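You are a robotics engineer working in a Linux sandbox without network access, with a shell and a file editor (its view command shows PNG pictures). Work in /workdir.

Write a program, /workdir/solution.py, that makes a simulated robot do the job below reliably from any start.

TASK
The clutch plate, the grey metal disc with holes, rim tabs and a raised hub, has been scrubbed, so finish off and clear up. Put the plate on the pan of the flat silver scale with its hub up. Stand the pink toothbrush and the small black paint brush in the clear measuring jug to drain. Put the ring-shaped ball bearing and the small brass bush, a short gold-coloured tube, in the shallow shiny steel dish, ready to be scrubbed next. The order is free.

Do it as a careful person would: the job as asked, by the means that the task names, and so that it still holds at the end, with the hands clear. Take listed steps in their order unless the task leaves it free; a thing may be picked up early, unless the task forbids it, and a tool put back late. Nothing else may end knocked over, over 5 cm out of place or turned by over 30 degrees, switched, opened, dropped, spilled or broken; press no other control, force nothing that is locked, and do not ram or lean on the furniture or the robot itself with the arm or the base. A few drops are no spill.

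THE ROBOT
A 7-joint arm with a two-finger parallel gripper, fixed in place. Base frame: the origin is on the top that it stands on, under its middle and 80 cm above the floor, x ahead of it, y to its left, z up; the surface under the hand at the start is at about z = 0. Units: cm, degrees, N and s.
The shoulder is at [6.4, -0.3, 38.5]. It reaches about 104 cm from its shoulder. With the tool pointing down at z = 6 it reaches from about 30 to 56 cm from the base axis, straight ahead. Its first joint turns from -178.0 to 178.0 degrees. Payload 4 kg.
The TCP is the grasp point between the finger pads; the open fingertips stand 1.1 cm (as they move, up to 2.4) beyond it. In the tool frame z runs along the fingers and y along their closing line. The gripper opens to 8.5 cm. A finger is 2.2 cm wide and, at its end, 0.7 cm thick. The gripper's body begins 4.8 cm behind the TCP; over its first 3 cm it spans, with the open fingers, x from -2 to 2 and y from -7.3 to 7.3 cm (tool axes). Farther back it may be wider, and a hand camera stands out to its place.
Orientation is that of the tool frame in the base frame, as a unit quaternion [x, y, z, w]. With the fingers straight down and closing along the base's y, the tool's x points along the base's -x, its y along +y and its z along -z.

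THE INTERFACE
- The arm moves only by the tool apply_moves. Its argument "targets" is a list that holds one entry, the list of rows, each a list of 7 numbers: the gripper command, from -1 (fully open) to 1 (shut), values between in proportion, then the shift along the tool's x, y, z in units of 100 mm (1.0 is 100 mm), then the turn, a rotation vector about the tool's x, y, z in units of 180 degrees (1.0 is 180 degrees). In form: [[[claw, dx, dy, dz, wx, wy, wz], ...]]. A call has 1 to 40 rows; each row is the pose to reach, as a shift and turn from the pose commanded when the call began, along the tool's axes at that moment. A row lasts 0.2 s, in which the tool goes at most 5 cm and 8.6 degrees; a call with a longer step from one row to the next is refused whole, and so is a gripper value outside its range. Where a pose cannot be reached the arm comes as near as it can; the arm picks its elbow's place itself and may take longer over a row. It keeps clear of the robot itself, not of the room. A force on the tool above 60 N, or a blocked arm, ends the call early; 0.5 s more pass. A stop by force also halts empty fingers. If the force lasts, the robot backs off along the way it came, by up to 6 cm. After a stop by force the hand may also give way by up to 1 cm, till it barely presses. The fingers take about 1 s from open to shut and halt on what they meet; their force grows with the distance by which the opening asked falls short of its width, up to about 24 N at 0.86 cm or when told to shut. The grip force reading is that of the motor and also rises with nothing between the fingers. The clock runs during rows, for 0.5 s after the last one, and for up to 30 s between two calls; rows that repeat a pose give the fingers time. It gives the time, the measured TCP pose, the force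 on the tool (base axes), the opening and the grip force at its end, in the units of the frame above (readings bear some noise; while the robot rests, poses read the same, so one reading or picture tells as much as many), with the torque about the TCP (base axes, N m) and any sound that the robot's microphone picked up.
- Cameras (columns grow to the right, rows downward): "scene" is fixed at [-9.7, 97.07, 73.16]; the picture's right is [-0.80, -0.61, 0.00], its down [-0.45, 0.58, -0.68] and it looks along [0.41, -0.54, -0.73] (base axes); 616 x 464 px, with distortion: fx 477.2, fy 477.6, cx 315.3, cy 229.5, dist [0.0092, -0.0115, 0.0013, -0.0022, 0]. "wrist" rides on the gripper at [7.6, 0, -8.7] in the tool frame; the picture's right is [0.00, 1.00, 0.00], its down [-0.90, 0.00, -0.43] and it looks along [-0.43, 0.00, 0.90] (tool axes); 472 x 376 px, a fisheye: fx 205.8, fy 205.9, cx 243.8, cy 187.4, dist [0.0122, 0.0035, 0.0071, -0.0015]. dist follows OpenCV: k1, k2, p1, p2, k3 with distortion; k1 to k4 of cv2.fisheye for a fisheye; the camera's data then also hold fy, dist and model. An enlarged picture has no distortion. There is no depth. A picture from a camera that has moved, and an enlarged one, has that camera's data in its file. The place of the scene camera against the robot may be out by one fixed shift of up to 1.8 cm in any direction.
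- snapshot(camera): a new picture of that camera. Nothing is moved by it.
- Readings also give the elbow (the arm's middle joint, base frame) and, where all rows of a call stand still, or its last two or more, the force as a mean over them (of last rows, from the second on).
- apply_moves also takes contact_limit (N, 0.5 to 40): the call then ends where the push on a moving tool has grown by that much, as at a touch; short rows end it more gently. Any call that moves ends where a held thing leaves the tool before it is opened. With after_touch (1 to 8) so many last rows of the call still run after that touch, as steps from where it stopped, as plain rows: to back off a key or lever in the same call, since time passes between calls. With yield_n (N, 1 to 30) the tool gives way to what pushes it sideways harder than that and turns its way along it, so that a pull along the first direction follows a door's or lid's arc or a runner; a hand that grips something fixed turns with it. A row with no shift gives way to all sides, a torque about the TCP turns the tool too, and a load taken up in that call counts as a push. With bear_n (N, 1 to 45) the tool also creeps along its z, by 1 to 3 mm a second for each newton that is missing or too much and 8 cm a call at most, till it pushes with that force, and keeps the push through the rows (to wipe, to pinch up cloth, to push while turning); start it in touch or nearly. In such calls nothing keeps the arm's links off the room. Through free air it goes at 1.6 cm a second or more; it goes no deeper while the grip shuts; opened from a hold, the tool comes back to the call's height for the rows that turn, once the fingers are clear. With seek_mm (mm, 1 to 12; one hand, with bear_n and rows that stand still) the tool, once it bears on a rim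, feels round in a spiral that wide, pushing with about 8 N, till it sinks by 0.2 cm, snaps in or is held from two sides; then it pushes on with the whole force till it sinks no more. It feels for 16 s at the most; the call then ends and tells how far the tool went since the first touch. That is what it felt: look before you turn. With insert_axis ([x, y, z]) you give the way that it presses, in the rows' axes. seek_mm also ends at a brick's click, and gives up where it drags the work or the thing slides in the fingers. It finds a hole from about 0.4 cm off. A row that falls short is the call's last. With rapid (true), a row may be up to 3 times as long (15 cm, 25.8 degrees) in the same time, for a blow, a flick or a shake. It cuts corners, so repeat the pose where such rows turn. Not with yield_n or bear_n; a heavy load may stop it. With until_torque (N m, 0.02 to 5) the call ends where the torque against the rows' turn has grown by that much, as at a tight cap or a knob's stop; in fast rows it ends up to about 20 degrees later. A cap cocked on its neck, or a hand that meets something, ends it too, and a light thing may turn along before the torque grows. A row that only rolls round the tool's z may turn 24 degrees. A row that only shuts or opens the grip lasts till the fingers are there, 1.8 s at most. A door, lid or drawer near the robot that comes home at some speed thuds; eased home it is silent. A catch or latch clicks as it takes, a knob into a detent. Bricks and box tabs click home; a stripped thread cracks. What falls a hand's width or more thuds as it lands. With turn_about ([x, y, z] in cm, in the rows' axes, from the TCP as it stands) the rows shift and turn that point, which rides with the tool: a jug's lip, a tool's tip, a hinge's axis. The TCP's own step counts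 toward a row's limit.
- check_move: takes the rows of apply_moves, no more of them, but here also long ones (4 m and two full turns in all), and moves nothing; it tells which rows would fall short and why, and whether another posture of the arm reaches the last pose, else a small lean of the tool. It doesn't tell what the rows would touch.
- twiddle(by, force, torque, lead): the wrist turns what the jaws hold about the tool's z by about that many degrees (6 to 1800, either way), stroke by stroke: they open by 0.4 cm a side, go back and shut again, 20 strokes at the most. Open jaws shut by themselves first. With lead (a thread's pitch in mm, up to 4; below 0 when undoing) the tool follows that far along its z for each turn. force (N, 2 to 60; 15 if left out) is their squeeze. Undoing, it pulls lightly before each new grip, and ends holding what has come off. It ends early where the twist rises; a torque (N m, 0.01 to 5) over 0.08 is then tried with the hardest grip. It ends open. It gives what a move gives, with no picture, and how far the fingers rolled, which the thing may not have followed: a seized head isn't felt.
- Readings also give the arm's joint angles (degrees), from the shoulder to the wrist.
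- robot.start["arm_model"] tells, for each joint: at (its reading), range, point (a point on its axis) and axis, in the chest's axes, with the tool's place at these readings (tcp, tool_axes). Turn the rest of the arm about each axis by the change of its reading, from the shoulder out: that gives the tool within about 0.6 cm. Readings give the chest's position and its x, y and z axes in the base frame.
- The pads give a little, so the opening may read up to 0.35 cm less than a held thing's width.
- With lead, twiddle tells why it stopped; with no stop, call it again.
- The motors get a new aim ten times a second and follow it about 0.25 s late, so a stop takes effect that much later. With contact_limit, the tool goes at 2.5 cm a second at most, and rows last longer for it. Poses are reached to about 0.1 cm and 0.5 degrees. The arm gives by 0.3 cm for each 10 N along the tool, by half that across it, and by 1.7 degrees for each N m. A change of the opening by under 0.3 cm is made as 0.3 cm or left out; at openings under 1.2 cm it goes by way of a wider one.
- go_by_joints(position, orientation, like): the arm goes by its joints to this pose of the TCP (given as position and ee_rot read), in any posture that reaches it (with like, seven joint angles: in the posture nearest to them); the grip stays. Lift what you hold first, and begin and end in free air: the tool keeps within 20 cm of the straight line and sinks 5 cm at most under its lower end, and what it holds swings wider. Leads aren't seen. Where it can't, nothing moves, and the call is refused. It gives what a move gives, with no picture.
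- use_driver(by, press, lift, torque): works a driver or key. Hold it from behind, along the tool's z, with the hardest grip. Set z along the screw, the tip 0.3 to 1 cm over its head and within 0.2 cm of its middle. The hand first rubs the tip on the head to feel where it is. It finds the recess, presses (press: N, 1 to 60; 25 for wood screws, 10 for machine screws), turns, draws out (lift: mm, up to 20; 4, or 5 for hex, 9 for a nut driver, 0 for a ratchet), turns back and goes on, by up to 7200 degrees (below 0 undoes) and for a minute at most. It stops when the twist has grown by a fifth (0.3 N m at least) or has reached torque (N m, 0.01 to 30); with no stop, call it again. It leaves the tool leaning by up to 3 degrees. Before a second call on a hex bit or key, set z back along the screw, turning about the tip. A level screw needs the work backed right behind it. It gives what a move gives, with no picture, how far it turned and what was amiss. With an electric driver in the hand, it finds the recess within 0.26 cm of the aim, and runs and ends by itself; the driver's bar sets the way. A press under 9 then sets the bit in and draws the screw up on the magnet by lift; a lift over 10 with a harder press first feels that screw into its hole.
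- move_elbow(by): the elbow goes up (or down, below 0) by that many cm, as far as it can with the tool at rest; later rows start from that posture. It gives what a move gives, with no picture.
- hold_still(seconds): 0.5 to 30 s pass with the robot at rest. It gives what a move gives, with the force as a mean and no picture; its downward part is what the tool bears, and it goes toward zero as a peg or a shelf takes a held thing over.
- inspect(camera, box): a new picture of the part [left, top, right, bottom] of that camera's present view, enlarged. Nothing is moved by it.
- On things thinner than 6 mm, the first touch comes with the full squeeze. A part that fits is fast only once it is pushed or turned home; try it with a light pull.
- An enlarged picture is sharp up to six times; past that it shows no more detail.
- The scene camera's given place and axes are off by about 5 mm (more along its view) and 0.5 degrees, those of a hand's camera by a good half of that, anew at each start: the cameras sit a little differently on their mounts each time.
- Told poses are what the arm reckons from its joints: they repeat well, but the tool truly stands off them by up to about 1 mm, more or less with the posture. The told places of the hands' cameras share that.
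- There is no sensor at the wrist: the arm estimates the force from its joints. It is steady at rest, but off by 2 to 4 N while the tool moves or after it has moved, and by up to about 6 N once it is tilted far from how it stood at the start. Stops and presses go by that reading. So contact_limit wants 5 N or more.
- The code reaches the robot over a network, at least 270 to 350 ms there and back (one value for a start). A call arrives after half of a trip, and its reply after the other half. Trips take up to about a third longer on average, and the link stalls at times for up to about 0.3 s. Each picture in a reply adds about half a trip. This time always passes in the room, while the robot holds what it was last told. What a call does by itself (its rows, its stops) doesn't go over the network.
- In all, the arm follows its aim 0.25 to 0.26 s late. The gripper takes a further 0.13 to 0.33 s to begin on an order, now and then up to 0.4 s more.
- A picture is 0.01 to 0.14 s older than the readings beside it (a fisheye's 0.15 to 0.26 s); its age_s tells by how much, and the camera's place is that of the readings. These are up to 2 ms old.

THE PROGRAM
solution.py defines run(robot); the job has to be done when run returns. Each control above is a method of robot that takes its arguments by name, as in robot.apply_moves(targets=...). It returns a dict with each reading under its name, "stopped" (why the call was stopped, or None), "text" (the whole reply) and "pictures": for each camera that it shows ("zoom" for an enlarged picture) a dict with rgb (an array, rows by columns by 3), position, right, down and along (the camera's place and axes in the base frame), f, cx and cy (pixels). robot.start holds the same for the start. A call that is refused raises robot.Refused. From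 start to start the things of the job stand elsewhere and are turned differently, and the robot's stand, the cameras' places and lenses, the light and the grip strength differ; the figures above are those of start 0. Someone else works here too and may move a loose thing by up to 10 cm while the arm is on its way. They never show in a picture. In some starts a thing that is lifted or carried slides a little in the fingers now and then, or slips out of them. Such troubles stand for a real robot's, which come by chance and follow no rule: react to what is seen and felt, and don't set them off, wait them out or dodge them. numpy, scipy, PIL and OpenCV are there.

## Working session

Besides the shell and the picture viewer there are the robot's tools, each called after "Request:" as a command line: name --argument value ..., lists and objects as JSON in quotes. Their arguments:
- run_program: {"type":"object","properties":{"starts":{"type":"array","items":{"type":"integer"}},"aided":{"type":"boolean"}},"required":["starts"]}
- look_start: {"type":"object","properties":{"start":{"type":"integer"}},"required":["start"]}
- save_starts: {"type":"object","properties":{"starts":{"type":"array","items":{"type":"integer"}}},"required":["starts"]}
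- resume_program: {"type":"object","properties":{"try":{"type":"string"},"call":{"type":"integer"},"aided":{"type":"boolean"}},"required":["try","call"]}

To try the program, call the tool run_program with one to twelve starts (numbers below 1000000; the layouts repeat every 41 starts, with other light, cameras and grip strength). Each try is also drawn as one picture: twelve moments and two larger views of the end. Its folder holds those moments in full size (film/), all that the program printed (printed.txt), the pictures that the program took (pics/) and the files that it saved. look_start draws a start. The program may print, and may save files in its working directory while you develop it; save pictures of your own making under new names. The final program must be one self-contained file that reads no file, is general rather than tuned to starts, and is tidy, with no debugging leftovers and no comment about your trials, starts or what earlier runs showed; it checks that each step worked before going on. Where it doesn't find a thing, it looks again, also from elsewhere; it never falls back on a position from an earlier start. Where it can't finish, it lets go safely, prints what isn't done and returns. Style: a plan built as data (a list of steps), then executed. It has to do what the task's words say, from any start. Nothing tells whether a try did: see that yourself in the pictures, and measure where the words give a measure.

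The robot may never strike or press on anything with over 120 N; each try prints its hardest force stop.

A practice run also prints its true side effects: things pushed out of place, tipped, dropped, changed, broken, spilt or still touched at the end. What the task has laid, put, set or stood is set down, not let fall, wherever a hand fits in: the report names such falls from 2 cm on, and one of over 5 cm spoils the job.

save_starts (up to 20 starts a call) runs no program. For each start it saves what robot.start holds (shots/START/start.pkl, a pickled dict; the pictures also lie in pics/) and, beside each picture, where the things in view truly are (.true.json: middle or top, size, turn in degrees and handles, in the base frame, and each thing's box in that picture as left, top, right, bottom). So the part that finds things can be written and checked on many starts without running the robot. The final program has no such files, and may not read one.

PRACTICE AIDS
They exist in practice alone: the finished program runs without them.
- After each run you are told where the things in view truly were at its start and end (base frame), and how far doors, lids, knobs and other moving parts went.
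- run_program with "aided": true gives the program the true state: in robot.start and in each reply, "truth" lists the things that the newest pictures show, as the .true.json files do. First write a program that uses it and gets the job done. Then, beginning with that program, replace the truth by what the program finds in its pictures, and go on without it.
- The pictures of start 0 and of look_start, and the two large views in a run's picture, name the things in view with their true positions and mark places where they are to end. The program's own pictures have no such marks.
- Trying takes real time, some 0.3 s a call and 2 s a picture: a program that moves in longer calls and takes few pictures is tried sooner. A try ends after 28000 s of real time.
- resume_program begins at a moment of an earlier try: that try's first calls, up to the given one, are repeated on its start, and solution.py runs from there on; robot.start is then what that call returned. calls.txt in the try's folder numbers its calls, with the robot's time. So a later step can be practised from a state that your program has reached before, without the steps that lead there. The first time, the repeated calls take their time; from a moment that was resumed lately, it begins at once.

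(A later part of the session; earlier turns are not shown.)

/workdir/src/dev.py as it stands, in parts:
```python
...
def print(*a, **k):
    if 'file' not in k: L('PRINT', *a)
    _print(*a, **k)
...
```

View /workdir/runs/033_start117/film.png

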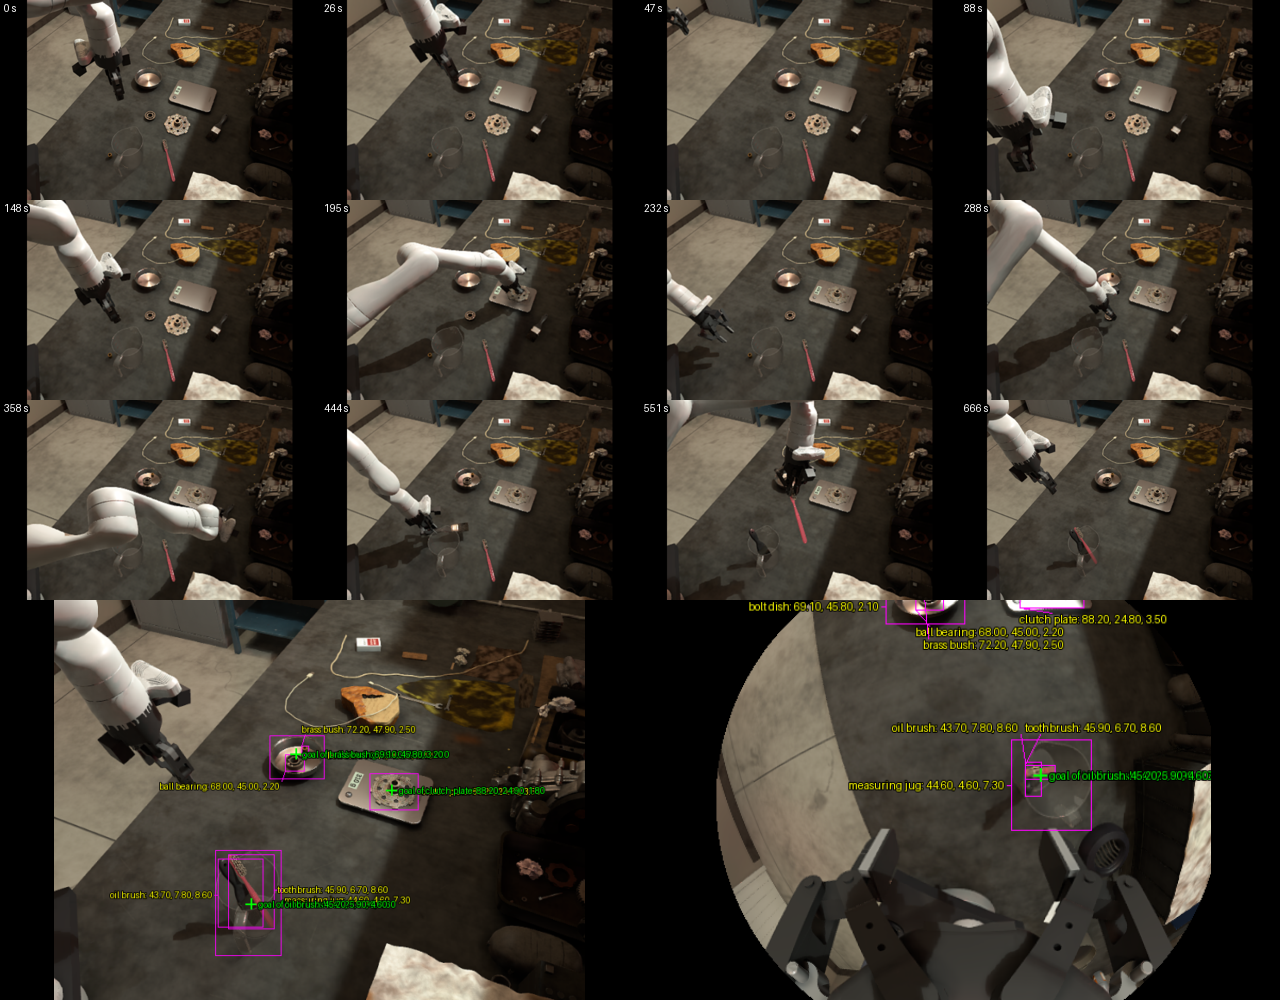

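```bash
cd /workdir && ls runs/033_start117 runs/033_start117/film && head -c 1500 runs/033_start117/calls.txt && sed -n 700,1030p solution.py
```

```text
runs/033_start117:
calls.txt
film
film.png
pics
printed.txt
solution.py

runs/033_start117/film:
00_0s.png
01_26s.png
02_47s.png
03_88s.png
04_148s.png
05_195s.png
06_232s.png
07_288s.png
08_358s.png
09_444s.png
10_551s.png
11_666s.png
1 1.5 s apply_moves
2 9.8 s go_by_joints
3 10.2 s check_move
4 13.2 s apply_moves
5 13.6 s inspect
6 14.1 s inspect
7 14.6 s inspect
8 15.1 s inspect
9 16.2 s check_move
10 18.7 s apply_moves
11 19.1 s inspect
12 19.6 s inspect
13 20.1 s inspect
14 20.6 s inspect
15 21.5 s check_move
16 24.0 s apply_moves
17 24.3 s inspect
18 24.8 s inspect
19 25.4 s inspect
20 26.0 s inspect
21 27.1 s check_move
22 29.5 s apply_moves
23 29.9 s inspect
24 30.4 s inspect
25 30.9 s inspect
26 31.4 s inspect
27 32.5 s check_move
28 34.9 s apply_moves
29 35.3 s inspect
30 35.8 s inspect
31 36.3 s inspect
32 36.8 s inspect
33 38.0 s check_move
34 40.4 s apply_moves
35 40.8 s inspect
36 41.3 s inspect
37 41.8 s inspect
38 42.3 s inspect
39 43.5 s check_move
40 46.0 s apply_moves
41 46.3 s inspect
42 46.8 s inspect
43 47.5 s inspect
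44 48.0 s inspect
45 49.0 s check_move
46 51.8 s apply_moves
47 52.2 s inspect
48 52.7 s inspect
49 53.5 s check_move
50 55.7 s apply_moves
51 56.1 s inspect
52 56.6 s inspect
53 57.5 s check_move
54 59.8 s apply_moves
55 60.1 s inspect
56 60.6 s inspect
57 61.4 s check_move
58 63.7 s apply_moves
59 64.1 s inspect
60 64.6 s inspect
61 65.3 s check_move
62 67.6 s apply_moves
63 67.9 s inspect
64 68.5 s inspect
65 88.5 s check_move
66 94.0 s apply_moves
67 94.3 s inspect
68 94.8 s inspect
69 95.3 s inspect
70 95.8 s inspect
71 105.5 s check_move
72 109.7 s apply_moves
73 110.1 s inspect
74 129.0 s check_move
75 131.4 s apply_moves
76 131.8 s inspect
77 132.3 s inspect
78 1            cost = max(strain(tool), strain(backed_off(tool, LOOKING_HEIGHT)))
            if opening <= FULL_GAP:
                options.append((cost + ((tilt - hold.tilts[0]) / 25) ** 2 + 5 * askew ** 2, grasp))
        cost, grasp = cheapest(options, cramp)
        if grasp:
            found.append(grasp._replace(cost=cost))
    return sorted(found, key=lambda grasp: grasp.cost)


def free_goals(form, goals, room):
    """The goals to which a thing can be lowered, each the dearer the less room it has."""
    points = solid(form)
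    costs = [room.cramp(points, [goal.pose.raised(height) for height in np.arange(0, goal.approach, 1.5)], ROOM_FOR_LOAD)
             for goal in goals]
    return [goal._replace(cost=goal.cost + cost) for goal, cost in zip(goals, costs) if cost < np.inf]


def release(grasp, goals, room, start):
    """The best of the goals for a thing held so, by a hand that comes from a start pose, as (cost, goal)."""
    def cramp(goal):
        tool = goal.pose.then(grasp.in_hand)
        return room.cramp(hand(grasp.width + OPENING_TO_LEAVE), [tool.raised(up) for up in range(6)])

    spin = to_polar(start)[5]
    options = []
    for goal in goals:
        tool = goal.pose.then(grasp.in_hand)
        cost = max(strain(tool), strain(tool.raised(goal.approach)))
        if cost < np.inf:
            options.append((goal.cost + cost + ((to_polar(tool)[5] - spin) / 100) ** 2, goal))
    return cheapest(options, cramp)


def routes(first, last, points, room, laden, best_rise):
    """Ways between two tool poses on which a cloud of points keeps clear of things and bench, the best first.

    Each way crosses over at some rise above its lower end. A laden hand may also go round an obstacle.
    """
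    def clearance(pose):
        return min(room.left(points, [pose]), pose.place(points)[:, 2].min())

    def is_clear(pose):
        needed = min(ROOM_ON_THE_WAY, *(least - 0.4 + 0.1 * length(pose.at - end.at) for end, least in ends))
        return clearance(pose) >= needed

    ends = [(end, clearance(end)) for end in (first, last)]
    choices = itertools.product((0, 1.5, 3, 4.5, 7, 10, 14, 18, 22, 26, 30, 35), (0, 1, -1) if laden else (0,))
    for rise, bend in sorted(choices, key=lambda choice: abs(choice[0] - best_rise) + 4 * abs(choice[1])):
        height = min(first.at[2], last.at[2]) + rise
        up, over = (within_reach(end.raised(max(0, height - end.at[2]))) for end in (first, last))
        way = line(first, up, 3.4) + arc(up, over, bend) + line(over, last, 3.4)
        if all(is_clear(pose) for a, b in zip([first, *way], way) for pose in line(a, b, 1.3)):
            yield way


def any_way_round(cost, at, approach):
    return [Goal(cost, level(at, yaw), approach) for yaw in ANY_TURN]


def on_the_pan(scale, form):
    return any_way_round(0, scale.place(PAN), 2.0)


def at_the_side_of(dish, form):
    """Near the dish's wall, which leaves room for the next thing."""
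    outward = bearing_of(dish.at - SHOULDER)
    return [goal for turn in range(0, 360, 45) for goal in any_way_round(
        2 * abs(heading(turn)[1]), dish.at + 3.6 * heading(outward + turn) + DISH_FLOOR * UP, DISH_RIM - DISH_FLOOR + 1.5)]


def amid(dish, form):
    """In or near the dish's middle."""
    places = [(0, 0), *itertools.product((0.6, 1.2, 1.9), range(0, 360, 30))]
    return [goal for radius, turn in places for goal in any_way_round(
        radius / 5, dish.at + radius * heading(turn) + DISH_FLOOR * UP, DISH_RIM - DISH_FLOOR + 1.5)]


def leaning_in(jug, form):
    """A brush with its foot on the jug's floor, best leaning well and with its top just short of the rim."""
    rings = ((0.8, 90), (1.6, 30), (2.4, 20), (3.1, 20))
    feet = [radius * heading(turn) for radius, step in rings for turn in range(0, 360, step)]
    end = np.array([solid(form)[:, 0].min(), 0, BRUSH_MIDDLE])
    goals = []
    for yaw, lean in itertools.product(range(0, 360, 30), (5, 13, 21)):
        axes = about(UP, yaw) @ about(SIDE, lean - 90)
        origin = jug.at + (JUG_FLOOR + 0.25 + BRUSH_MIDDLE * axes[2, 2]) * UP - axes @ end
        for foot in feet:
            top = length(foot + (JUG_RIM - JUG_FLOOR) * np.tan(np.radians(lean)) * heading(yaw))
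            if top < 4.2:
                goals.append(Goal((21 - lean) / 30 + (4.2 - top) / 5, Pose(origin + foot, axes), JUG_RIM + 4.5))
    return goals


def handy_on_the_bench(places, form):
    """A thing lying at one of some places, with a brush's foot away from the robot."""
    goals = []
    for at, yaw in itertools.product(places, ANY_TURN):
        out = (at - SHOULDER) * [1, 1, 0]
        turned = 1 + heading(yaw) @ out / length(out) if form in BRUSHES else 0
        if turned < 0.6:
            goals.append(Goal(2 * turned + ((length(out) - 54) / 8) ** 2, level(at, yaw), 2.5))
    return goals


# ------------------------------------------------------------------------------------ the bench

def forms_of(name):
    return FORMS.get(name, (name,))


def is_sure(match, factor=1.0):
    """Whether a match is good enough to prove that the thing is there."""
    return match is not None and match.score >= factor * LOOKS[match.form].sure


def best_of(matches):
    return max(filter(None, matches), key=lambda match: match.score, default=None)


def change(before, after):
    """How far a thing has moved between two matches; eight degrees count as a centimetre."""
    if before.form != after.form:
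        return np.inf
    period = LOOKS[after.form].symmetry
    turned = (after.pose.yaw - before.pose.yaw + period / 2) % period - period / 2 if period else 0
    return length(after.pose.at - before.pose.at) + abs(turned) / 8


def places_to_try(matches):
    """The places of the matches that lie apart from those before them, and within the arm's range."""
    places = []
    for at in (match.pose.at for match in matches):
        if 14 < length((at - SHOULDER)[:2]) < 98 and all(length(at - other) > 6 for other in places):
            places.append(at)
    return places


def height_map(clouds):
    """Centimetre cells (x, y, height) of all that stands well above the bench."""
    heights = np.zeros((300, 300), int)
    for cloud in clouds:
        cells, votes = np.unique(np.round(cloud).astype(int), axis=0, return_counts=True)
        cells = cells[(votes >= 8) & (np.abs(cells) < 150).all(1)]
        np.maximum.at(heights, (cells[:, 0] + 150, cells[:, 1] + 150), cells[:, 2])
    return heights


def columns(heights, explained):
    """Points that fill the height map's larger patches, leaving out the cells near explained points."""
    standing = heights > 2
    known = np.zeros_like(standing)
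    known[tuple(np.round(explained[:, :2]).astype(int).T + 150)] = True
    standing &= ~ndimage.binary_dilation(ndimage.binary_fill_holes(known), iterations=2)
    patches, _ = ndimage.label(standing, np.ones((3, 3)))
    standing &= (np.bincount(patches.ravel()) >= 12)[patches]
    tops = np.column_stack([np.argwhere(standing) - 150, heights[standing]])
    points = np.vstack([tops - depth * UP for depth in np.arange(0, 28, 1.5)])
    return points[points[:, 2] > 0]


SURVEY_SHIFTS = (0, 4, -4)
UNMOVED = 0.7
Held = namedtuple("Held", "name grasp")


class Bench:
    """What is known of the bench, and the looks and moves by which the arm learns it."""

    def __init__(self, robot):
        self.arm = Arm(robot)
        scene = camera_of(robot.start["pictures"]["scene"])
        aim = scene.at - scene.axes[:, 2] * scene.at[2] / scene.axes[2, 2]
        self.middle = float(np.clip(bearing_of(aim - SHOULDER), -72, 46))
        self.things = {}
        self.clutter = np.zeros((0, 3))
        self.held = None
        self.surveys = Counter()

    def room(self, without=None, floor=0.0):
        parts = [body_of(match) for name, match in self.things.items() if name != without]
        return Room(np.vstack([STAND, self.clutter, *parts]), floor)

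    def load(self):
        """The convex parts of the held thing, in the tool frame."""
        if not self.held:
            return []
        return [self.held.grasp.in_hand.inverse().place(part) for part in SOLIDS[self.things[self.held.name].form]]

    def route(self, tool, onward=()):
        """A free way to a pose that the arm can follow, and go on from; or None.

        Loads are carried low. But a brush may pivot between the pads, so it gets more room and is lifted first.
        """
        brush = self.held and self.held.name in BRUSHES
        sways, rise = ((0, 7, -7, 14, -14), abs(tool.at[2] - self.arm.tool.at[2])) if brush else ((0,), 0)
        points = np.vstack([hand(self.arm.gap)] + [part @ about(SIDE, sway) for part in self.load() for sway in sways])
        room = self.room(self.held.name if self.held else None)
        ways = itertools.islice(routes(self.arm.tool, tool, points, room, bool(self.held), rise), 5)
        return next((way for way in ways if self.arm.reaches(way + list(onward))), None)

    def views(self, box, tile, ignored=()):
        """Views of a box of the hand camera's picture, with the hand, its load and the ignored things blanked out."""
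        blockers = [self.arm.tool.place(part) for part in gripper(self.arm.gap) + self.load()]
        blockers += [body_of(match) for name, match in self.things.items() if name in ignored]
        return [View(picture, blockers) for picture in self.arm.pictures(box, tile)]

    def views_of(self, name, at, margin):
        """Views of a thing near a place, from where the hand is."""
        points = solid(name)
        reach = length(points[:, :2]).max() + margin
        space = at * [1, 1, 0] + cone(reach, 0, reach - margin / 2, points[:, 2].max(), 3)
        return self.views(self.arm.box_round(space), 190)

    def floor_at(self, at, name):
        """The height of what a thing would lie on at a place."""
        local = {other: match.pose.inverse().place(at) for other, match in self.things.items() if other != name}
        if "scale" in local and np.all(np.abs(local["scale"][:2]) < [11, 8.5]):
            return PAN[2]
        outside_dish = length(local["dish"][:2]) - 6.7 if "dish" in local else np.inf
        if abs(outside_dish) < solid(name)[:, 1].max() - 0.8:
            return DISH_RIM
        return DISH_FLOOR if outside_dish < 0 else 0.0

    def best_match(self, views, name, at, radius, **options):
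        """The best match of any form of a thing round a place, on whatever it would lie on there."""
        if not views:
            return None
        floor = self.floor_at(at, name) if name in HOLDS else 0.0
        best = best_of(match for form in forms_of(name) for match in search(views, form, at, radius, floor, **options))
        if best and name in HOLDS and radius > 1 and self.floor_at(best.pose.at, name) != floor:
            return self.best_match(views, name, best.pose.at, 1, **options)
        return best

    def glance(self, name):
        """Look from where the hand is for a thing in or near its place, and measure that anew.

        The hand may hide much of it, so a weaker match will do if it shows the thing unmoved.
        """
        def within(radius, turn):
            at, yaw = known.pose.at, known.pose.yaw
            return self.best_match(self.views_of(name, at, max(radius, 3)), name, at, radius, yaws=(yaw - turn, yaw + turn))

        known = self.things[name]
        match = within(1.5, 8)
        if not is_sure(match, 1.2):
            match = best_of([match, within(12, 180 if name in HOLDS else 30)])
        if match and name not in HOLDS and length(match.pose.at - known.pose.at) < UNMOVED:
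            match = match._replace(pose=Pose(match.pose.at, known.pose.axes))
        seen = is_sure(match) or (is_sure(match, 0.7) and change(known, match) < UNMOVED)
        if seen:
            self.things[name] = match
        return seen

    def go_to_see(self, name, at, aside=0.0, beyond=0.0):
        """Bring the camera over a place, or beside it, so that neither the hand nor its load hides it.

        Returns whether there was a way.
        """
        out = at - SHOULDER
        height = 46 if name == "jug" else 40
        radius = np.clip(length(out[:2]) + (-6 if self.held else 3) + beyond, 36, 76)
        tilt = max(-beyond / 2, (2 if self.held else 14) + np.degrees(np.arctan2(length(out[:2]) - radius, height)))
        way = self.route(self.arm.under_camera(bearing_of(out) + np.degrees(aside / radius), radius, height, tilt))
        if way:
            self.arm.go(way)
        return bool(way)

    def look_closely(self, name, at, aside=0.0):
        """Go and look for a thing round a place. Returns whether it is there."""
        if not self.go_to_see(name, at, aside):
            return False
        match = self.best_match(self.views_of(name, at, 12), name, at, 12)
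        if is_sure(match):
            self.things[name] = match
        return is_sure(match)

    def locate(self, name):
        """Find a thing anew: where it was, from two sides, and else by a survey."""
        if name in self.things and any(self.look_closely(name, self.things[name].pose.at, aside) for aside in (0, -9)):
            return
        if name not in self.survey([name]):
            raise Setback(f"the {name} was not found")

    def sweep(self, azimuths, radius, height, tilt, box):
        """Views from a row of camera places round the shoulder, beginning at the nearer end."""
        azimuths = sorted(azimuths, reverse=bool(to_polar(self.arm.tool)[0] > np.mean(azimuths)))
        row = []
        for azimuth in azimuths:
            way = self.route(self.arm.under_camera(azimuth, radius, height, tilt))
            if way and not self.arm.follow(way):
                row.append(self.views(box, 120))
        return row

    def survey(self, names):
        """Look over the whole bench, map its clutter, and return those of the named things that were found.

        Each survey for a thing is made from other places, as long as there are any left.
        """
        count = min(self.surveys[name] for name in names)
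        if count >= len(SURVEY_SHIFTS):
            return []
        self.surveys.update(names)
        if not self.held:
            self.arm.square_up()
        middle = self.middle + SURVEY_SHIFTS[count]
        rows = [self.sweep(middle + 13 * np.arange(-3, 4), 52, 56, 13, [129, 25, 359, 245]),
                self.sweep(middle + 20 * np.arange(-2, 3), 36, 50, 0, [129, 90, 359, 205])]
        heights = height_map([stereo(first, second) for row in rows for first, second in zip(row, row[1:])])
        views = [view for row in rows for place in row for view in place]
        if not views:
            raise Setback("there is no way to look over the bench")
        centre = SHOULDER + 55 * heading(middle)
        found = []
        for name in names:
            matches = [match for form in forms_of(name) for match in search(views, form, centre, 64, step=0.3, count=6)]
            matches.sort(key=lambda match: -match.score)
            if matches and matches[0].score > max(0.6, 1.4 * max([match.score for match in matches[1:]], default=0)):
                self.things[name] = matches[0]
                found.append(name)
            elif any(self.look_closely(name, at) for at in places_to_try(matches)[:6]):
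                found.append(name)
        self.clutter = columns(heights, np.vstack([STAND, *map(body_of, self.things.values())]))
        return found

    def standing_match(self, views, name):
        """The best fit of a brush that leans on the jug's rim, or None if its foot is not on the jug's floor."""
        jug, foot_x = self.things["jug"].pose, solid(name)[:, 0].min()

        def poses_of(rows):
            foot = jug.at + np.column_stack([rows[:, :2], np.full(len(rows), JUG_FLOOR)])
            along = jug.at + rows[:, 3:4] * heading(rows[:, 2]) + JUG_RIM * UP - foot
```

```bash
cd /workdir && sed -n 1030,1352p solution.py
```

```text
            along = jug.at + rows[:, 3:4] * heading(rows[:, 2]) + JUG_RIM * UP - foot
            along /= length(along)[:, None]
            across = np.cross(UP, along)
            across /= np.maximum(length(across), 1e-6)[:, None]
            axes = np.stack([along, across, np.cross(along, across)], -1) @ about(AHEAD, rows[:, 4])
            return foot - foot_x * along - BRUSH_MIDDLE * axes[:, :, 2], axes

        probes = LOOKS[name].probes
        rows = grid(np.arange(-4.2, 4.3, 0.7), np.arange(-4.2, 4.3, 0.7), range(0, 360, 4), [5.2], [0])
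        rows = rows[length(rows[:, :2]) < 4.5]
        rough = score(views, probes[::2] * np.r_[np.ones(6), 2, 2, 2], *poses_of(rows))
        fits = [refine(views, probes, poses_of, row, [0.3, 0.3, 2, 0.3, 20]) for row in rows[np.argsort(-rough)[:8]]]
        value, best = max(fits, key=lambda fit: fit[0])
        origins, axes = poses_of(best[None])
        return Match(name, Pose(origins[0], axes[0]), value) if length(best[:2]) < 5.1 else None

    def measure_held_brush(self):
        """See how the held brush sits in the fingers, where it may slide or pivot. Returns the angle of the pivot."""
        name, grasp = self.held
        expected = self.arm.tool.then(grasp.in_hand.inverse())
        box = self.arm.box_round(expected.place(block(-12, 7, -3.5, 3.5, -3, 3, 3)))
        blockers = [self.arm.tool.place(part) for part in gripper(self.arm.gap)]
        views = [View(picture, blockers, expected) for picture in self.arm.pictures(box, 190)]
        pivot = np.array(HOLDS[name][0].point, float)

        def poses_of(rows):
            axes = about(SIDE, rows[:, 3]) @ about(UP, rows[:, 4])
            return pivot + rows[:, :3] - axes @ pivot, axes

        rows = grid(np.arange(-2, 2.1, 0.25), np.arange(-0.45, 0.5, 0.15), [0], np.arange(-75, 76, 1.5), [-1.5, 0, 1.5])
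        origins, axes = poses_of(rows)
        doubts = np.minimum(np.abs(rows), 25) @ [0.07, 0.05, 0, 0.005, 0.01]
        scores = score(views, LOOKS[name].probes, origins, axes) - doubts
        best = scores.argmax()
        if scores[best] < 0.7 * LOOKS[name].sure:
            raise Setback(f"the {name} is not seen in the fingers")
        self.held = Held(name, grasp._replace(in_hand=Pose(origins[best], axes[best]).inverse().then(grasp.in_hand)))
        return abs(rows[best, 3])


# -------------------------------------------------------------------------------------- the job

def lies_on_the_pan(bench, step):
    scale = bench.things[step.target].pose
    match = bench.best_match(bench.views_of(step.target, scale.at, 2), step.thing, scale.place(PAN), 2)
    return match if is_sure(match) and length(match.pose.at - scale.place(PAN)) < 1.8 else None


def lies_in_the_dish(bench, step):
    dish = bench.things[step.target].pose
    match = bench.best_match(bench.views_of(step.target, dish.at, 2), step.thing, dish.at, 6)
    if not is_sure(match):
        return None
    return match if length(body_of(match)[:, :2] - dish.at[:2]).max() < 7.0 else None


def stands_in_the_jug(bench, step):
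    jug = bench.things[step.target].pose
    views = []
    for places in ([(-16, 0), (16, 0)], [(0, 20)]):
        for aside, beyond in places:
            if bench.go_to_see(step.target, jug.at, aside, beyond):
                box = bench.arm.box_round(jug.place(cone(6, 0, 9, 20, 3)))
                views += bench.views(box, 190, ignored={"toothbrush"} - {step.thing})
        match = bench.standing_match(views, step.thing) if views else None
        if is_sure(match, 0.85):
            return match
    return None


# goals: the poses that the thing may be set down in; check: its match, if it is seen to be where it belongs.
Step = namedtuple("Step", "thing target goals check words")
PLAN = [
    Step("plate", "scale", on_the_pan, lies_on_the_pan, "put the clutch plate on the scale's pan, hub up"),
    Step("bush", "dish", at_the_side_of, lies_in_the_dish, "put the brass bush in the steel dish"),
    Step("bearing", "dish", amid, lies_in_the_dish, "put the ball bearing in the steel dish"),
    Step("paint brush", "jug", leaning_in, stands_in_the_jug, "stand the paint brush in the jug"),
    Step("toothbrush", "jug", leaning_in, stands_in_the_jug, "stand the toothbrush in the jug"),
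]
TRIES = 7
CRAMPED = 3.0
EMPTY_GAP = 0.5
STEADY = 1.3


class Job:
    """Carries out steps on the bench."""

    def __init__(self, robot):
        self.bench = Bench(robot)
        self.arm = self.bench.arm
        self.things = self.bench.things
        self.known_places = []
        self.blocked = []
        self.mishaps = (Setback, robot.Refused)

    def take_stock(self):
        """Find all the things of the plan."""
        found = self.bench.survey(list(dict.fromkeys(name for step in PLAN for name in (step.target, step.thing))))
        self.known_places = [self.things[name].pose.at * [1, 1, 0] for name in found if name in HOLDS]

    def spare_goals(self, form):
        """Poses on the bare bench: where the things to be cleared up lay, and between those places."""
        pairs = itertools.combinations_with_replacement(self.known_places, 2)
        return handy_on_the_bench([(a + b) / 2 for a, b in pairs], form)

    def distrust(self, pose, angle):
        """A cost for being at a pose, or turned from it by less than an angle, at which something went wrong before."""
        return 3 * sum(length(pose.at - other.at) < 1.2 and Rotation.from_matrix(pose.axes.T @ other.axes).magnitude()
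                       <= np.radians(angle) for other in self.blocked)

    def sift(self, name, goals):
        """The free ones of a thing's goals, and the room there: what it is set down on is no obstacle."""
        form = self.things[name].form
        room = self.bench.room(name, goals[0].pose.place(solid(form))[:, 2].min() if goals else 0.0)
        goals = [goal._replace(cost=goal.cost + self.distrust(goal.pose, 180)) for goal in goals]
        return free_goals(form, goals, room), room

    def grasps_for(self, name, holds, goals):
        """The three best grasps by which a thing can be set down at one of the goals."""
        match = self.things[name]
        goals, room = self.sift(name, goals)
        options = [grasp._replace(cost=grasp.cost + self.distrust(match.pose.then(grasp.at_pick), 12))
                   for grasp in grasps(match, holds, self.bench.room(name, match.pose.at[2]))[:10]]
        costs = [grasp.cost + release(grasp, goals, room, match.pose.then(grasp.at_pick))[0] for grasp in options]
        return [options[i] for i in np.argsort(costs)[:3] if costs[i] < np.inf]

    def choices(self, step):
        """Grasps from the best on, each with whether it finishes the step or only moves the thing to a handier place."""
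        form = self.things[step.thing].form
        direct = self.grasps_for(step.thing, HOLDS[form], step.goals(self.things[step.target].pose, form))
        yield from ((grasp, True) for grasp in direct if grasp.cost < CRAMPED)
        bar = min((grasp.cost - 1 for grasp in direct), default=np.inf)
        spare = self.grasps_for(step.thing, HOLDS[form] + SPARE_HOLDS.get(form, []), self.spare_goals(form))
        yield from ((grasp, False) for grasp in spare if grasp.cost < bar and form in BRUSHES)
        yield from ((grasp, True) for grasp in direct if grasp.cost >= CRAMPED)
        yield from ((grasp, False) for grasp in spare)
        yield from ((grasp, False) for grasp in self.grasps_for(step.thing, TIGHT_HOLDS[form], self.spare_goals(form)))

    def is_steady(self, name, hidden):
        """Look whether a thing is still where it was. Unless it is known to be hidden, find it anew if it isn't seen."""
        before = self.things[name]
        if self.bench.glance(name) or hidden:
            return change(before, self.things[name]) < STEADY
        self.bench.locate(name)
        return False

    def close_in(self, name, plan, aim):
        """Bring the hand to just above its work at a thing, which may be moved meanwhile. Returns what aim() does.

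        plan() gives a way to a place for looking and a choice; aim(choice, planned match) makes the last free move,
        or gives None to have the plan made anew.
        """
        hidden = False
        for _ in range(5):
            planned = self.things[name]
            way, choice = plan()
            self.arm.go(way)
            if self.is_steady(name, hidden):
                aimed = aim(choice, planned)
                if aimed and self.is_steady(name, hidden):
                    return aimed
            hidden = change(planned, self.things[name]) < STEADY
        raise Setback(f"the {name} does not stay in place")

    def pick(self, step):
        """Take the thing up. Returns whether the grasp serves to finish the step."""
        def plan():
            for grasp, final in self.choices(step):
                tool = self.things[step.thing].pose.then(grasp.at_pick)
                way = self.bench.route(backed_off(tool, LOOKING_HEIGHT), [tool])
                if way:
                    return way, (grasp, final)
            raise Setback(f"there is no way to grasp the {step.thing}")

        def aim(choice, planned):
            grasp, final = choice
            pose = self.things[step.thing].pose
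            if LOOKS[planned.form].symmetry < 360:
                pose = Pose(pose.at, planned.pose.axes)
            tool = pose.then(grasp.at_pick)
            self.arm.set_gap(grasp.opening)
            self.arm.go([backed_off(tool, LIFT)])
            return tool, grasp, final

        tool, grasp, final = self.close_in(step.thing, plan, aim)
        if self.arm.lower(tool) > (1.2 if step.thing == "plate" else 0.5):
            self.blocked.append(tool)
            self.arm.follow([backed_off(tool, LIFT)])
            raise Setback(f"the fingers met something above the {step.thing}")
        self.arm.set_gap(0)
        if not max(EMPTY_GAP, grasp.width - 0.9) < self.arm.gap < grasp.width + 0.6:
            self.blocked.append(tool)
            self.arm.set_gap(grasp.opening)
            self.arm.follow([backed_off(tool, LIFT)])
            raise Setback(f"the fingers missed the {step.thing}")
        self.bench.held = Held(step.thing, grasp)
        self.arm.go([backed_off(tool, LIFT)], 1.5)
        if final and step.thing in BRUSHES:
            self.bench.measure_held_brush()
        return final

    def set_down(self, goals_of, target=None):
        """Carry the held thing to the best of goals_of(its form), lower it, let go and lift the hand clear."""
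        name = self.bench.held.name
        form = self.things[name].form

        def plan():
            goals, room = self.sift(name, goals_of(form))
            grasp = self.bench.held.grasp
            for _ in range(6):
                _, goal = release(grasp, goals, room, self.arm.tool)
                if not goal:
                    break
                tool = goal.pose.then(grasp.in_hand)
                way = self.bench.route(tool.raised(goal.approach), [tool])
                if way:
                    return way, goal
                goals = [other for other in goals if not np.allclose(other.pose.axes, goal.pose.axes)]
            raise Setback(f"there is no way to set the {name} down")

        def aim(goal, planned):
            if name in BRUSHES and self.bench.measure_held_brush() > 8:
                return None
            pose = goal.pose.shifted(self.things[target].pose.at - planned.pose.at)
            self.arm.go([pose.then(self.bench.held.grasp.in_hand).raised(goal.approach)])
            return goal._replace(pose=pose)

        if target:
            goal = self.close_in(target, plan, aim)
        else:
            way, goal = plan()
            self.arm.go(way)
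        if self.arm.gap < EMPTY_GAP:
            raise Setback(f"the {name} slipped out of the fingers")
        if self.arm.lower(goal.pose.then(self.bench.held.grasp.in_hand).raised(-0.1)) > 1.5:
            self.blocked.append(goal.pose)
            raise Setback(f"the {name} met something on the way down")
        self.things[name] = self.things[name]._replace(pose=goal.pose)
        self.let_go(self.arm.tool.at[2] + 8)

    def let_go(self, height):
        """Open the fingers a little, lift the hand to a height, and open them wide."""
        self.arm.set_gap(self.arm.gap + OPENING_TO_LEAVE)
        self.bench.held = None
        self.arm.go([within_reach(self.arm.tool.raised(max(0, height - self.arm.tool.at[2])))], 2.0)
        self.arm.set_gap(FULL_GAP)

    def recover(self):
        """After a setback: set down what is still held, or note where it fell, and lift the hand clear."""
        self.arm.settle()
        held = self.bench.held
        if held and self.arm.gap >= EMPTY_GAP:
            self.arm.go([within_reach(self.arm.tool.raised(2))])
            self.set_down(self.spare_goals)
            return
        if held:
            lost = self.arm.tool.then(held.grasp.in_hand.inverse())
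            self.things[held.name] = self.things[held.name]._replace(pose=level(lost.at * [1, 1, 0], lost.yaw))
        self.let_go(13)

    def is_done(self, step):
        """Look whether the step's thing is where it belongs, if it may be."""
        places = [self.things[name].pose.at[:2] for name in (step.thing, step.target) if name in self.things]
        if len(places) == 2 and length(places[0] - places[1]) > 14:
            return False
        self.bench.locate(step.target)
        match = step.check(self.bench, step)
        if match:
            self.things[step.thing] = match
        return match is not None

    def seek(self, step):
        """Find the step's thing anew. Returns whether it turns out to be where it belongs."""
        if self.is_done(step):
            return True
        self.bench.locate(step.thing)
        return self.is_done(step)

    def carry_out(self, step, look_first):
        """Work at a step until it is seen to be done or the tries are used up. Returns which."""
        set_back = False
        for tries_left in range(TRIES, -1, -1):
            try:
                if set_back:
                    self.recover()
                set_back = False
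                if not self.known_places:
                    self.take_stock()
                if (look_first or not {step.thing, step.target} <= set(self.things)) and self.seek(step):
                    return True
                if not tries_left:
                    break
                look_first = self.pick(step)
                if look_first:
                    self.set_down(lambda form: step.goals(self.things[step.target].pose, form), step.target)
                else:
                    self.set_down(self.spare_goals)
            except self.mishaps as setback:
                print(f"Setback: {setback}.")
                set_back = look_first = True
        self.let_go_safely()
        return False

    def let_go_safely(self):
        """End with the hand empty and clear; what can't be carried anywhere is lowered where it is."""
        try:
            self.recover()
        except self.mishaps:
            if self.bench.held:
                self.arm.lower(self.arm.tool.raised(-self.arm.tool.at[2]))
                self.arm.set_gap(self.arm.gap + OPENING_TO_LEAVE)
                self.bench.held = None
            self.arm.follow([within_reach(self.arm.tool.raised(10))])


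def run(robot):
    """Go through the plan twice: the second round looks whether each step still holds, and mends what doesn't."""
    job = Job(robot)
    for last_look in (False, True):
        done = [job.carry_out(step, last_look) for step in PLAN]
    for step, is_done in zip(PLAN, done):
        print(("Done: " if is_done else "NOT DONE: ") + step.words)
```

```bash
cd /workdir && python3 -c "
from PIL import Image
import glob
fs=sorted(glob.glob('runs/033_start117/film/*.png'))
ims=[Image.open(f) for f in fs]
print(ims[0].size)
W,H=ims[0].size
box=(int(W*0.22),int(H*0.55),int(W*0.56),int(H*0.98))
cs=[im.crop(box) for im in ims]
w,h=cs[0].size
s=1.6
w2,h2=int(w*s),int(h*s)
out=Image.new('RGB',(w2*4,h2*3))
for i,c in enumerate(cs):
    c=c.convert('RGB').resize((w2,h2),Image.LANCZOS).point(lambda v:min(255,int(v*1.9)))
    out.paste(c,((i%4)*w2,(i//4)*h2))
out.save('/tmp/j117.png');print(out.size)
"; awk '{print}' runs/033_start117/calls.txt | sed -n 78,364p | tr '\n' ';' | sed 's/apply_moves/A/g;s/check_move/c/g;s/inspect/i/g;s/ s / /g' | head -c 5000
```

```text
(640, 400)
(1392, 825)
78 132.8 i;79 133.3 i;80 147.8 c;81 151.7 A;82 152.1 i;83 152.6 i;84 153.1 i;85 153.6 i;86 163.9 c;87 166.9 A;88 167.3 i;89 167.8 i;90 168.3 i;91 168.8 i;92 171.3 c;93 174.4 A;94 174.7 i;95 177.3 A;96 178.9 A;97 179.3 i;98 182.1 A;99 185.3 A;100 187.8 A;101 189.8 A;102 190.2 c;103 193.3 A;104 193.7 i;105 194.2 i;106 194.7 i;107 195.2 i;108 197.3 A;109 197.7 i;110 198.2 i;111 198.8 i;112 199.3 i;113 200.2 i;114 200.7 i;115 201.2 i;116 201.7 i;117 202.3 i;118 202.8 i;119 206.9 A;120 208.9 A;121 211.2 A;122 213.7 A;123 214.1 c;124 216.9 A;125 217.3 i;126 217.8 i;127 218.3 i;128 218.9 i;129 221.9 i;130 223.8 c;131 228.7 A;132 229.1 i;133 231.8 A;134 233.4 A;135 233.8 i;136 236.6 A;137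 240.1 A;138 242.5 A;139 244.5 A;140 245.3 c;141 250.3 A;142 250.6 i;143 251.2 i;144 251.7 i;145 252.2 i;146 254.2 A;147 254.6 i;148 255.1 i;149 255.6 i;150 256.1 i;151 258.9 A;152 261.7 A;153 263.8 A;154 266.0 A;155 268.5 A;156 268.8 c;157 271.7 A;158 272.0 i;159 272.8 i;160 276.9 c;161 280.4 A;162 280.7 i;163 283.0 A;164 284.6 A;165 285.0 i;166 287.7 A;167 290.7 A;168 293.0 A;169 295.0 A;170 296.1 c;171 299.4 A;172 299.7 i;173 300.2 i;174 300.7 i;175 301.3 i;176 303.3 A;177 303.6 i;178 304.1 i;179 304.6 i;180 305.1 i;181 308.0 A;182 310.8 A;183 313.0 A;184 315.3 A;185 317.4 A;186 317.7 c;187 320.6 A;188 320.9 i;189 321.6 i;190 327.0 c;191 331.5 A;192 335.7 A;193 336.1 i;194 338.6 A;195 340.2 A;196 340.6 i;197 341.1 i;198 342.0 i;199 342.5 i;200 343.0 i;201 343.6 i;202 344.1 i;203 344.6 i;204 353.8 c;205 357.9 A;206 362.0 A;207 362.3 i;208 364.8 A;209 366.4 A;210 366.8 i;211 367.3 i;212 367.8 i;213 368.3 i;214 371.6 A;215 375.0 A;216 377.3 A;217 379.4 A;218 380.1 c;219 385.0 A;220 389.6 A;221 393.1 A;222 395.1 A;223 397.4 A;224 399.7 A;225 406.2 c;226 411.3 A;227 416.1 A;228 416.5 i;229 417.0 i;230 419.9 A;231 421.5 A;232 421.9 i;233 422.4 i;234 422.9 i;235 423.5 i;236 426.6 A;237 429.7 A;238 431.9 A;239 434.0 A;240 434.3 i;241 434.8 i;242 443.6 c;243 447.6 A;244 451.7 A;245 452.1 i;246 452.6 i;247 457.1 c;248 458.9 A;249 459.3 i;250 459.8 i;251 460.7 i;252 461.2 i;253 462.9 i;254 463.4 i;255 466.7 A;256 467.1 i;257 467.6 i;258 468.5 i;259 469.0 i;260 474.9 A;261 479.6 A;262 482.6 A;263 484.9 A;264 487.0 A;265 489.6 A;266 490.0 c;267 495.5 A;268 495.8 i;269 496.4 i;270 496.9 i;271 497.4 i;272 502.1 c;273 504.7 A;274 505.1 i;275 505.7 c;276 509.1 A;277 509.5 i;278 514.9 c;279 518.8 A;280 522.6 A;281 523.0 i;282 525.8 A;283 527.5 A;284 527.8 i;285 528.3 i;286 528.8 i;287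 529.4 i;288 532.4 A;289 535.6 A;290 537.9 A;291 539.9 A;292 540.3 i;293 540.8 i;294 547.5 c;295 551.5 A;296 555.3 A;297 555.6 i;298 556.2 i;299 557.1 i;300 557.6 i;301 559.2 i;302 559.7 i;303 563.8 A;304 564.2 i;305 564.7 i;306 565.7 i;307 566.2 i;308 572.1 A;309 576.8 A;310 579.9 A;311 581.9 A;312 584.0 A;313 586.4 A;314 586.8 c;315 592.2 A;316 592.6 i;317 593.1 i;318 593.6 i;319 594.1 i;320 599.2 c;321 601.8 A;322 602.2 i;323 602.9 c;324 606.3 A;325 606.7 i;326 609.2 c;327 613.3 A;328 613.6 i;329 614.1 i;330 614.6 i;331 615.2 i;332 618.5 i;333 619.1 c;334 622.2 A;335 622.6 i;336 623.2 i;337 624.1 c;338 625.9 A;339 626.3 i;340 627.0 i;341 627.6 c;342 632.3 A;343 632.7 i;344 633.2 i;345 633.7 i;346 634.3 i;347 639.0 c;348 641.6 A;349 641.9 i;350 642.6 c;351 646.0 A;352 646.4 i;353 647.9 c;354 650.5 A;355 650.9 i;356 651.4 i;357 651.9 i;358 652.5 i;359 658.1 c;360 660.8 A;361 661.1 i;362 661.8 c;363 665.3 A;364 665.6 i;
```

View /tmp/j117.png

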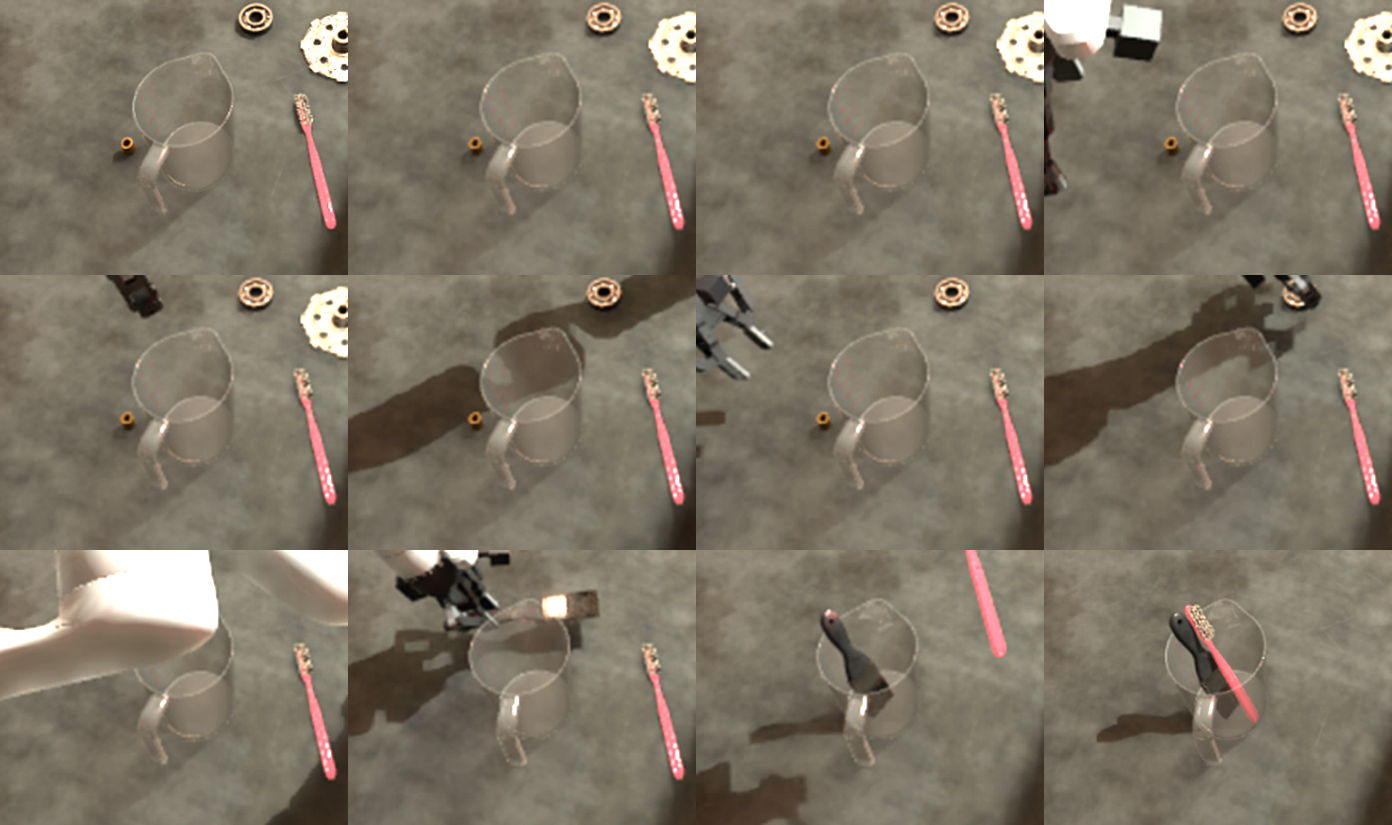

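```bash
cd /workdir && ls runs/033_start117/pics | tail -70 | tr '\n' ' '; cat src/dev.py; cat build.sh; cat lg.sh; cat runs/033_start117/pics/$(ls runs/033_start117/pics | grep json | tail -1)
```

```text
338_zoom.json 338_zoom.png 339_zoom.json 339_zoom.png 340_zoom.json 340_zoom.png 341_zoom.json 341_zoom.png 343_zoom.json 343_zoom.png 344_zoom.json 344_zoom.png 345_zoom.json 345_zoom.png 346_zoom.json 346_zoom.png 356_zoom.json 356_zoom.png 357_zoom.json 357_zoom.png 358_zoom.json 358_zoom.png 359_zoom.json 359_zoom.png 362_zoom.json 362_zoom.png 365_zoom.json 365_zoom.png 369_zoom.json 369_zoom.png 370_zoom.json 370_zoom.png 371_zoom.json 371_zoom.png 372_zoom.json 372_zoom.png 373_zoom.json 373_zoom.png 376_zoom.json 376_zoom.png 377_zoom.json 377_zoom.png 380_zoom.json 380_zoom.png 381_zoom.json 381_zoom.png 384_zoom.json 384_zoom.png 385_zoom.json 385_zoom.png 386_zoom.json 386_zoom.png 387_zoom.json 387_zoom.png 390_zoom.json 390_zoom.png 394_zoom.json 394_zoom.png 397_zoom.json 397_zoom.png 398_zoom.json 398_zoom.png 399_zoom.json 399_zoom.png 400_zoom.json 400_zoom.png 403_zoom.json 403_zoom.png 406_zoom.json 406_zoom.png 

# ---- development wrapper (not part of the final program)
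import pickle, time, traceback, functools
_T0 = time.time()
_log = open('log.txt', 'w')
_S = dict(truth={}, clock=0, pics=[], n=0, tag='', calls=0)
_TN = {'plate':'clutch plate','scale':'parts scale pan','dish':'bolt dish','jug':'measuring jug','bearing':'ball bearing','bush':'brass bush','lying bush':'brass bush','toothbrush':'toothbrush','paint brush':'oil brush'}
def L(*a):
    print(f"[{_S['calls']:3d} {_S['clock']:5.0f}s cpu{time.process_time():4.0f}]", *a, file=_log, flush=True)
def _r(x, n=1): return np.round(np.asarray(x, float), n).tolist()
def _true(n):
    t = _S['truth'].get(_TN[n])
    if not t: return None
    p = np.array(t.get('centre', t.get('top')), float); y = t['yaw']
    if n == 'jug': p = p - 1.5 * heading(y)
    if n == 'scale': y += 90; p = p - 1.8 * heading(y)
    if n == 'paint brush': y += 180
    return p, y, t.get('tilt')
def _m(m):
    if m is None: return 'None'
    s = f"{m.form} {m.score:.2f} at {_r(m.pose.at)} yaw {m.pose.yaw:.0f}"
    if abs(m.pose.axes[2, 0]) > .1: s += f" lean {np.degrees(np.arccos(m.pose.axes[2,0])):.0f}"
    t = _true(m.form)
    if t: s += f" | err {_r((m.pose.at - t[0])[:2], 2)} yaw {(m.pose.yaw - t[1] + 180) % 360 - 180:.0f} z {t[0][2]} tilt {t[2]}"
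    return s
class _Spy:
    def __init__(s, robot):
        s.r = robot; s.start = robot.start; s.Refused = robot.Refused; s.note(robot.start)
        if not {'scene', 'wrist'} <= set(robot.start.get('pictures', {})):
            s.start = dict(robot.start, pictures=dict(robot.snapshot(camera='scene')['pictures'], **robot.snapshot(camera='wrist')['pictures']))
    def note(s, r):
        for t in r.get('truth') or []:
            o = _S['truth'].get(t['name'])
            held = _S.get('bench') and _S['bench'].held
            if held and _TN[held.name] == t['name']:
                if 'position' in r:
                    tool = Pose(np.array(r['position']), Rotation.from_quat(r['ee_rot']).as_matrix())
                    want = tool.then(held.grasp.in_hand.inverse()); pts = solid(held.name)
                    off = want.inverse().place(t['centre']) - [0, 0, pts[:, 2].max() / 2]
                    el = np.degrees(np.arcsin(abs(want.axes[2, 0]))) if 'brush' in held.name else np.degrees(np.arccos(min(1, want.axes[2, 2])))
                    _S['inhand'] = f"INHAND {_r(off, 2)} tilt {t['tilt']}/{el:.0f}"
            elif o and 'centre' in t and length(np.subtract(o['centre'], t['centre'])) > .5 and t['name'] in _TN.values():
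                L('   TRUTH moved', t['name'], o['centre'], '->', t['centre'], 'yaw', o['yaw'], t['yaw'], 'tilt', t['tilt'])
            _S['truth'][t['name']] = t
        _S['clock'] = r.get('clock', _S['clock'])
    def __getattr__(s, k):
        def f(**kw):
            if _S['calls'] > 800 or time.time() - _T0 > 2700: raise SystemError('development guard: too long')
            r = getattr(s.r, k)(**kw); s.note(r); _S['calls'] += 1
            if k == 'apply_moves':
                L(f"  move {len(kw['targets'][0])}{'cl' if 'contact_limit' in kw else ''} {_r(r['position'])} gap {r['finger_gap']} {r['gripper_force']:.0f}N Fz {r['force'][2]} j {[round(j) for j in r['joint angles']]}".replace(', ', ','), _S.pop('inhand', ''), *(['STOP', r['stopped'][:60]] if r['stopped'] else []), *[l for l in r['text'].split('\n') if 'sound' in l.lower() or 'heard' in l.lower()])
            if k == 'check_move' and 'every row is in reach' not in r['text']: L('  CHECK', r['text'][:260].replace('\n', ' '))
            if k == 'inspect': _S['pics'].append(dict(r['pictures']['zoom']))
            return r
        return f
def _wrap(cls, name, show):
    f = getattr(cls, name)
    def g(self, *a, **k):
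        n0 = len(_S['pics'])
        r = f(self, *a, **k); show(self, r, a, k, n0); return r
    setattr(cls, name, g)
def _keep(b, what, name, pics, extra=None):
    _S['n'] += 1
    d = dict(what=what, name=name, pics=pics, tool=tuple(b.arm.tool), gap=b.arm.gap, load=b.load(), truth=dict(_S['truth']), things={k: (m.form, tuple(m.pose), m.score) for k, m in b.things.items()}, extra=extra)
    pickle.dump(d, open(f"k{_S['n']:03d}_{what}_{name.replace(' ', '')}.pkl", 'wb'))
    return _S['n']
def _views(b, r, a, k, n0): _S['prev2'] = _S.get('prev', []); _S['prev'] = _S.get('last', []); _S['last'] = _S['pics'][n0:]; _S['pics'] = []
_wrap(Bench, 'views', _views)
_wrap(Bench, 'best_match', lambda b, r, a, k, n0: L('match', _keep(b, 'near' if 'yaws' in k else 'look', a[1], _S['last'], (a[2], a[3])), 'r', a[3], _m(r)))
_wrap(Bench, 'standing_match', lambda b, r, a, k, n0: L('standing', _keep(b, 'stand', a[1], _S.get('prev2', [])[:len(a[0]) - 2] + _S['prev'] + _S['last']), _m(r)))
_mh = Bench.measure_held_brush
def _mh2(b):
    n0 = len(_S['pics']); old = b.held.grasp.in_hand; r = _mh(b); d = old.then(b.held.grasp.in_hand.inverse())
    L('in hand', _keep(b, 'held', b.held.name, _S['pics'][n0:], tuple(old)), 'UNSEEN' if old is b.held.grasp.in_hand else (_r(d.at, 2), _r(Rotation.from_matrix(d.axes).as_rotvec(degrees=True))))
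    return r
Bench.measure_held_brush = _mh2
def _surveyed(b, r, a, k, n0):
    L('survey', a, 'clutter', len(b.clutter)); np.save('clutter.npy', b.clutter.astype(np.float16))
    for m in b.things.values(): L('   ', _m(m))
_wrap(Bench, 'survey', _surveyed)
_wrap(Bench, 'route', lambda b, r, a, k, n0: L('route to', _r(to_polar(a[0]), 0), r and (len(r), 'top', round(max(p.at[2] for p in r)))))
_choices = Job.choices
def _ch(self, step):
    for g, final in _choices(self, step):
        L('CHOICE', step.thing, 'final' if final else 'STAGING', f'cost {g.cost:.2f} tilt {np.degrees(np.arcsin(g.in_hand.axes[2,0])):.0f} at', _r(g.at_pick.at), 'width', g.width); yield g, final
Job.choices = _ch
_wrap(Bench, '__init__', lambda b, r, a, k, n0: _S.update(bench=b))
_print = print
def print(*a, **k):
    if 'file' not in k: L('PRINT', *a)
    _print(*a, **k)
_run = run
def run(robot):
    try: _run(_Spy(robot))
    except Exception: L(traceback.format_exc()); raise
#!/bin/bash
cd /workdir
cat src/[0-9]*.py > solution.py
[ "$1" = final ] || cat src/dev.py >> solution.py
python3 -m py_compile solution.py && wc -l solution.py
#!/bin/bash
# compact log: lg.sh RUN [pattern]
grep -E "${2:-PRINT|STOP|CHOICE|TRUTH|INHAND|in hand|standing|CHECK|Trace}" /workdir/runs/$1/log.txt | sed -E 's/ cpu *[0-9]+//; s/ j \[[^]]*\]//; s/  +/ /g; s/, /,/g' | cut -c1-${3:-170}
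{"position": [43.64, 21.33, 46.02], "right": [0.4932, -0.8699, -0.0007], "down": [-0.8398, -0.4764, 0.2607], "along": [-0.2271, -0.128, -0.9654], "f": 569.5, "cx": -90.0, "cy": 287.8, "age_s": 0.226}
```

```bash
cd /workdir && cp solution.py final_v2.py && ./build.sh
```

```text
1448 solution.py
```

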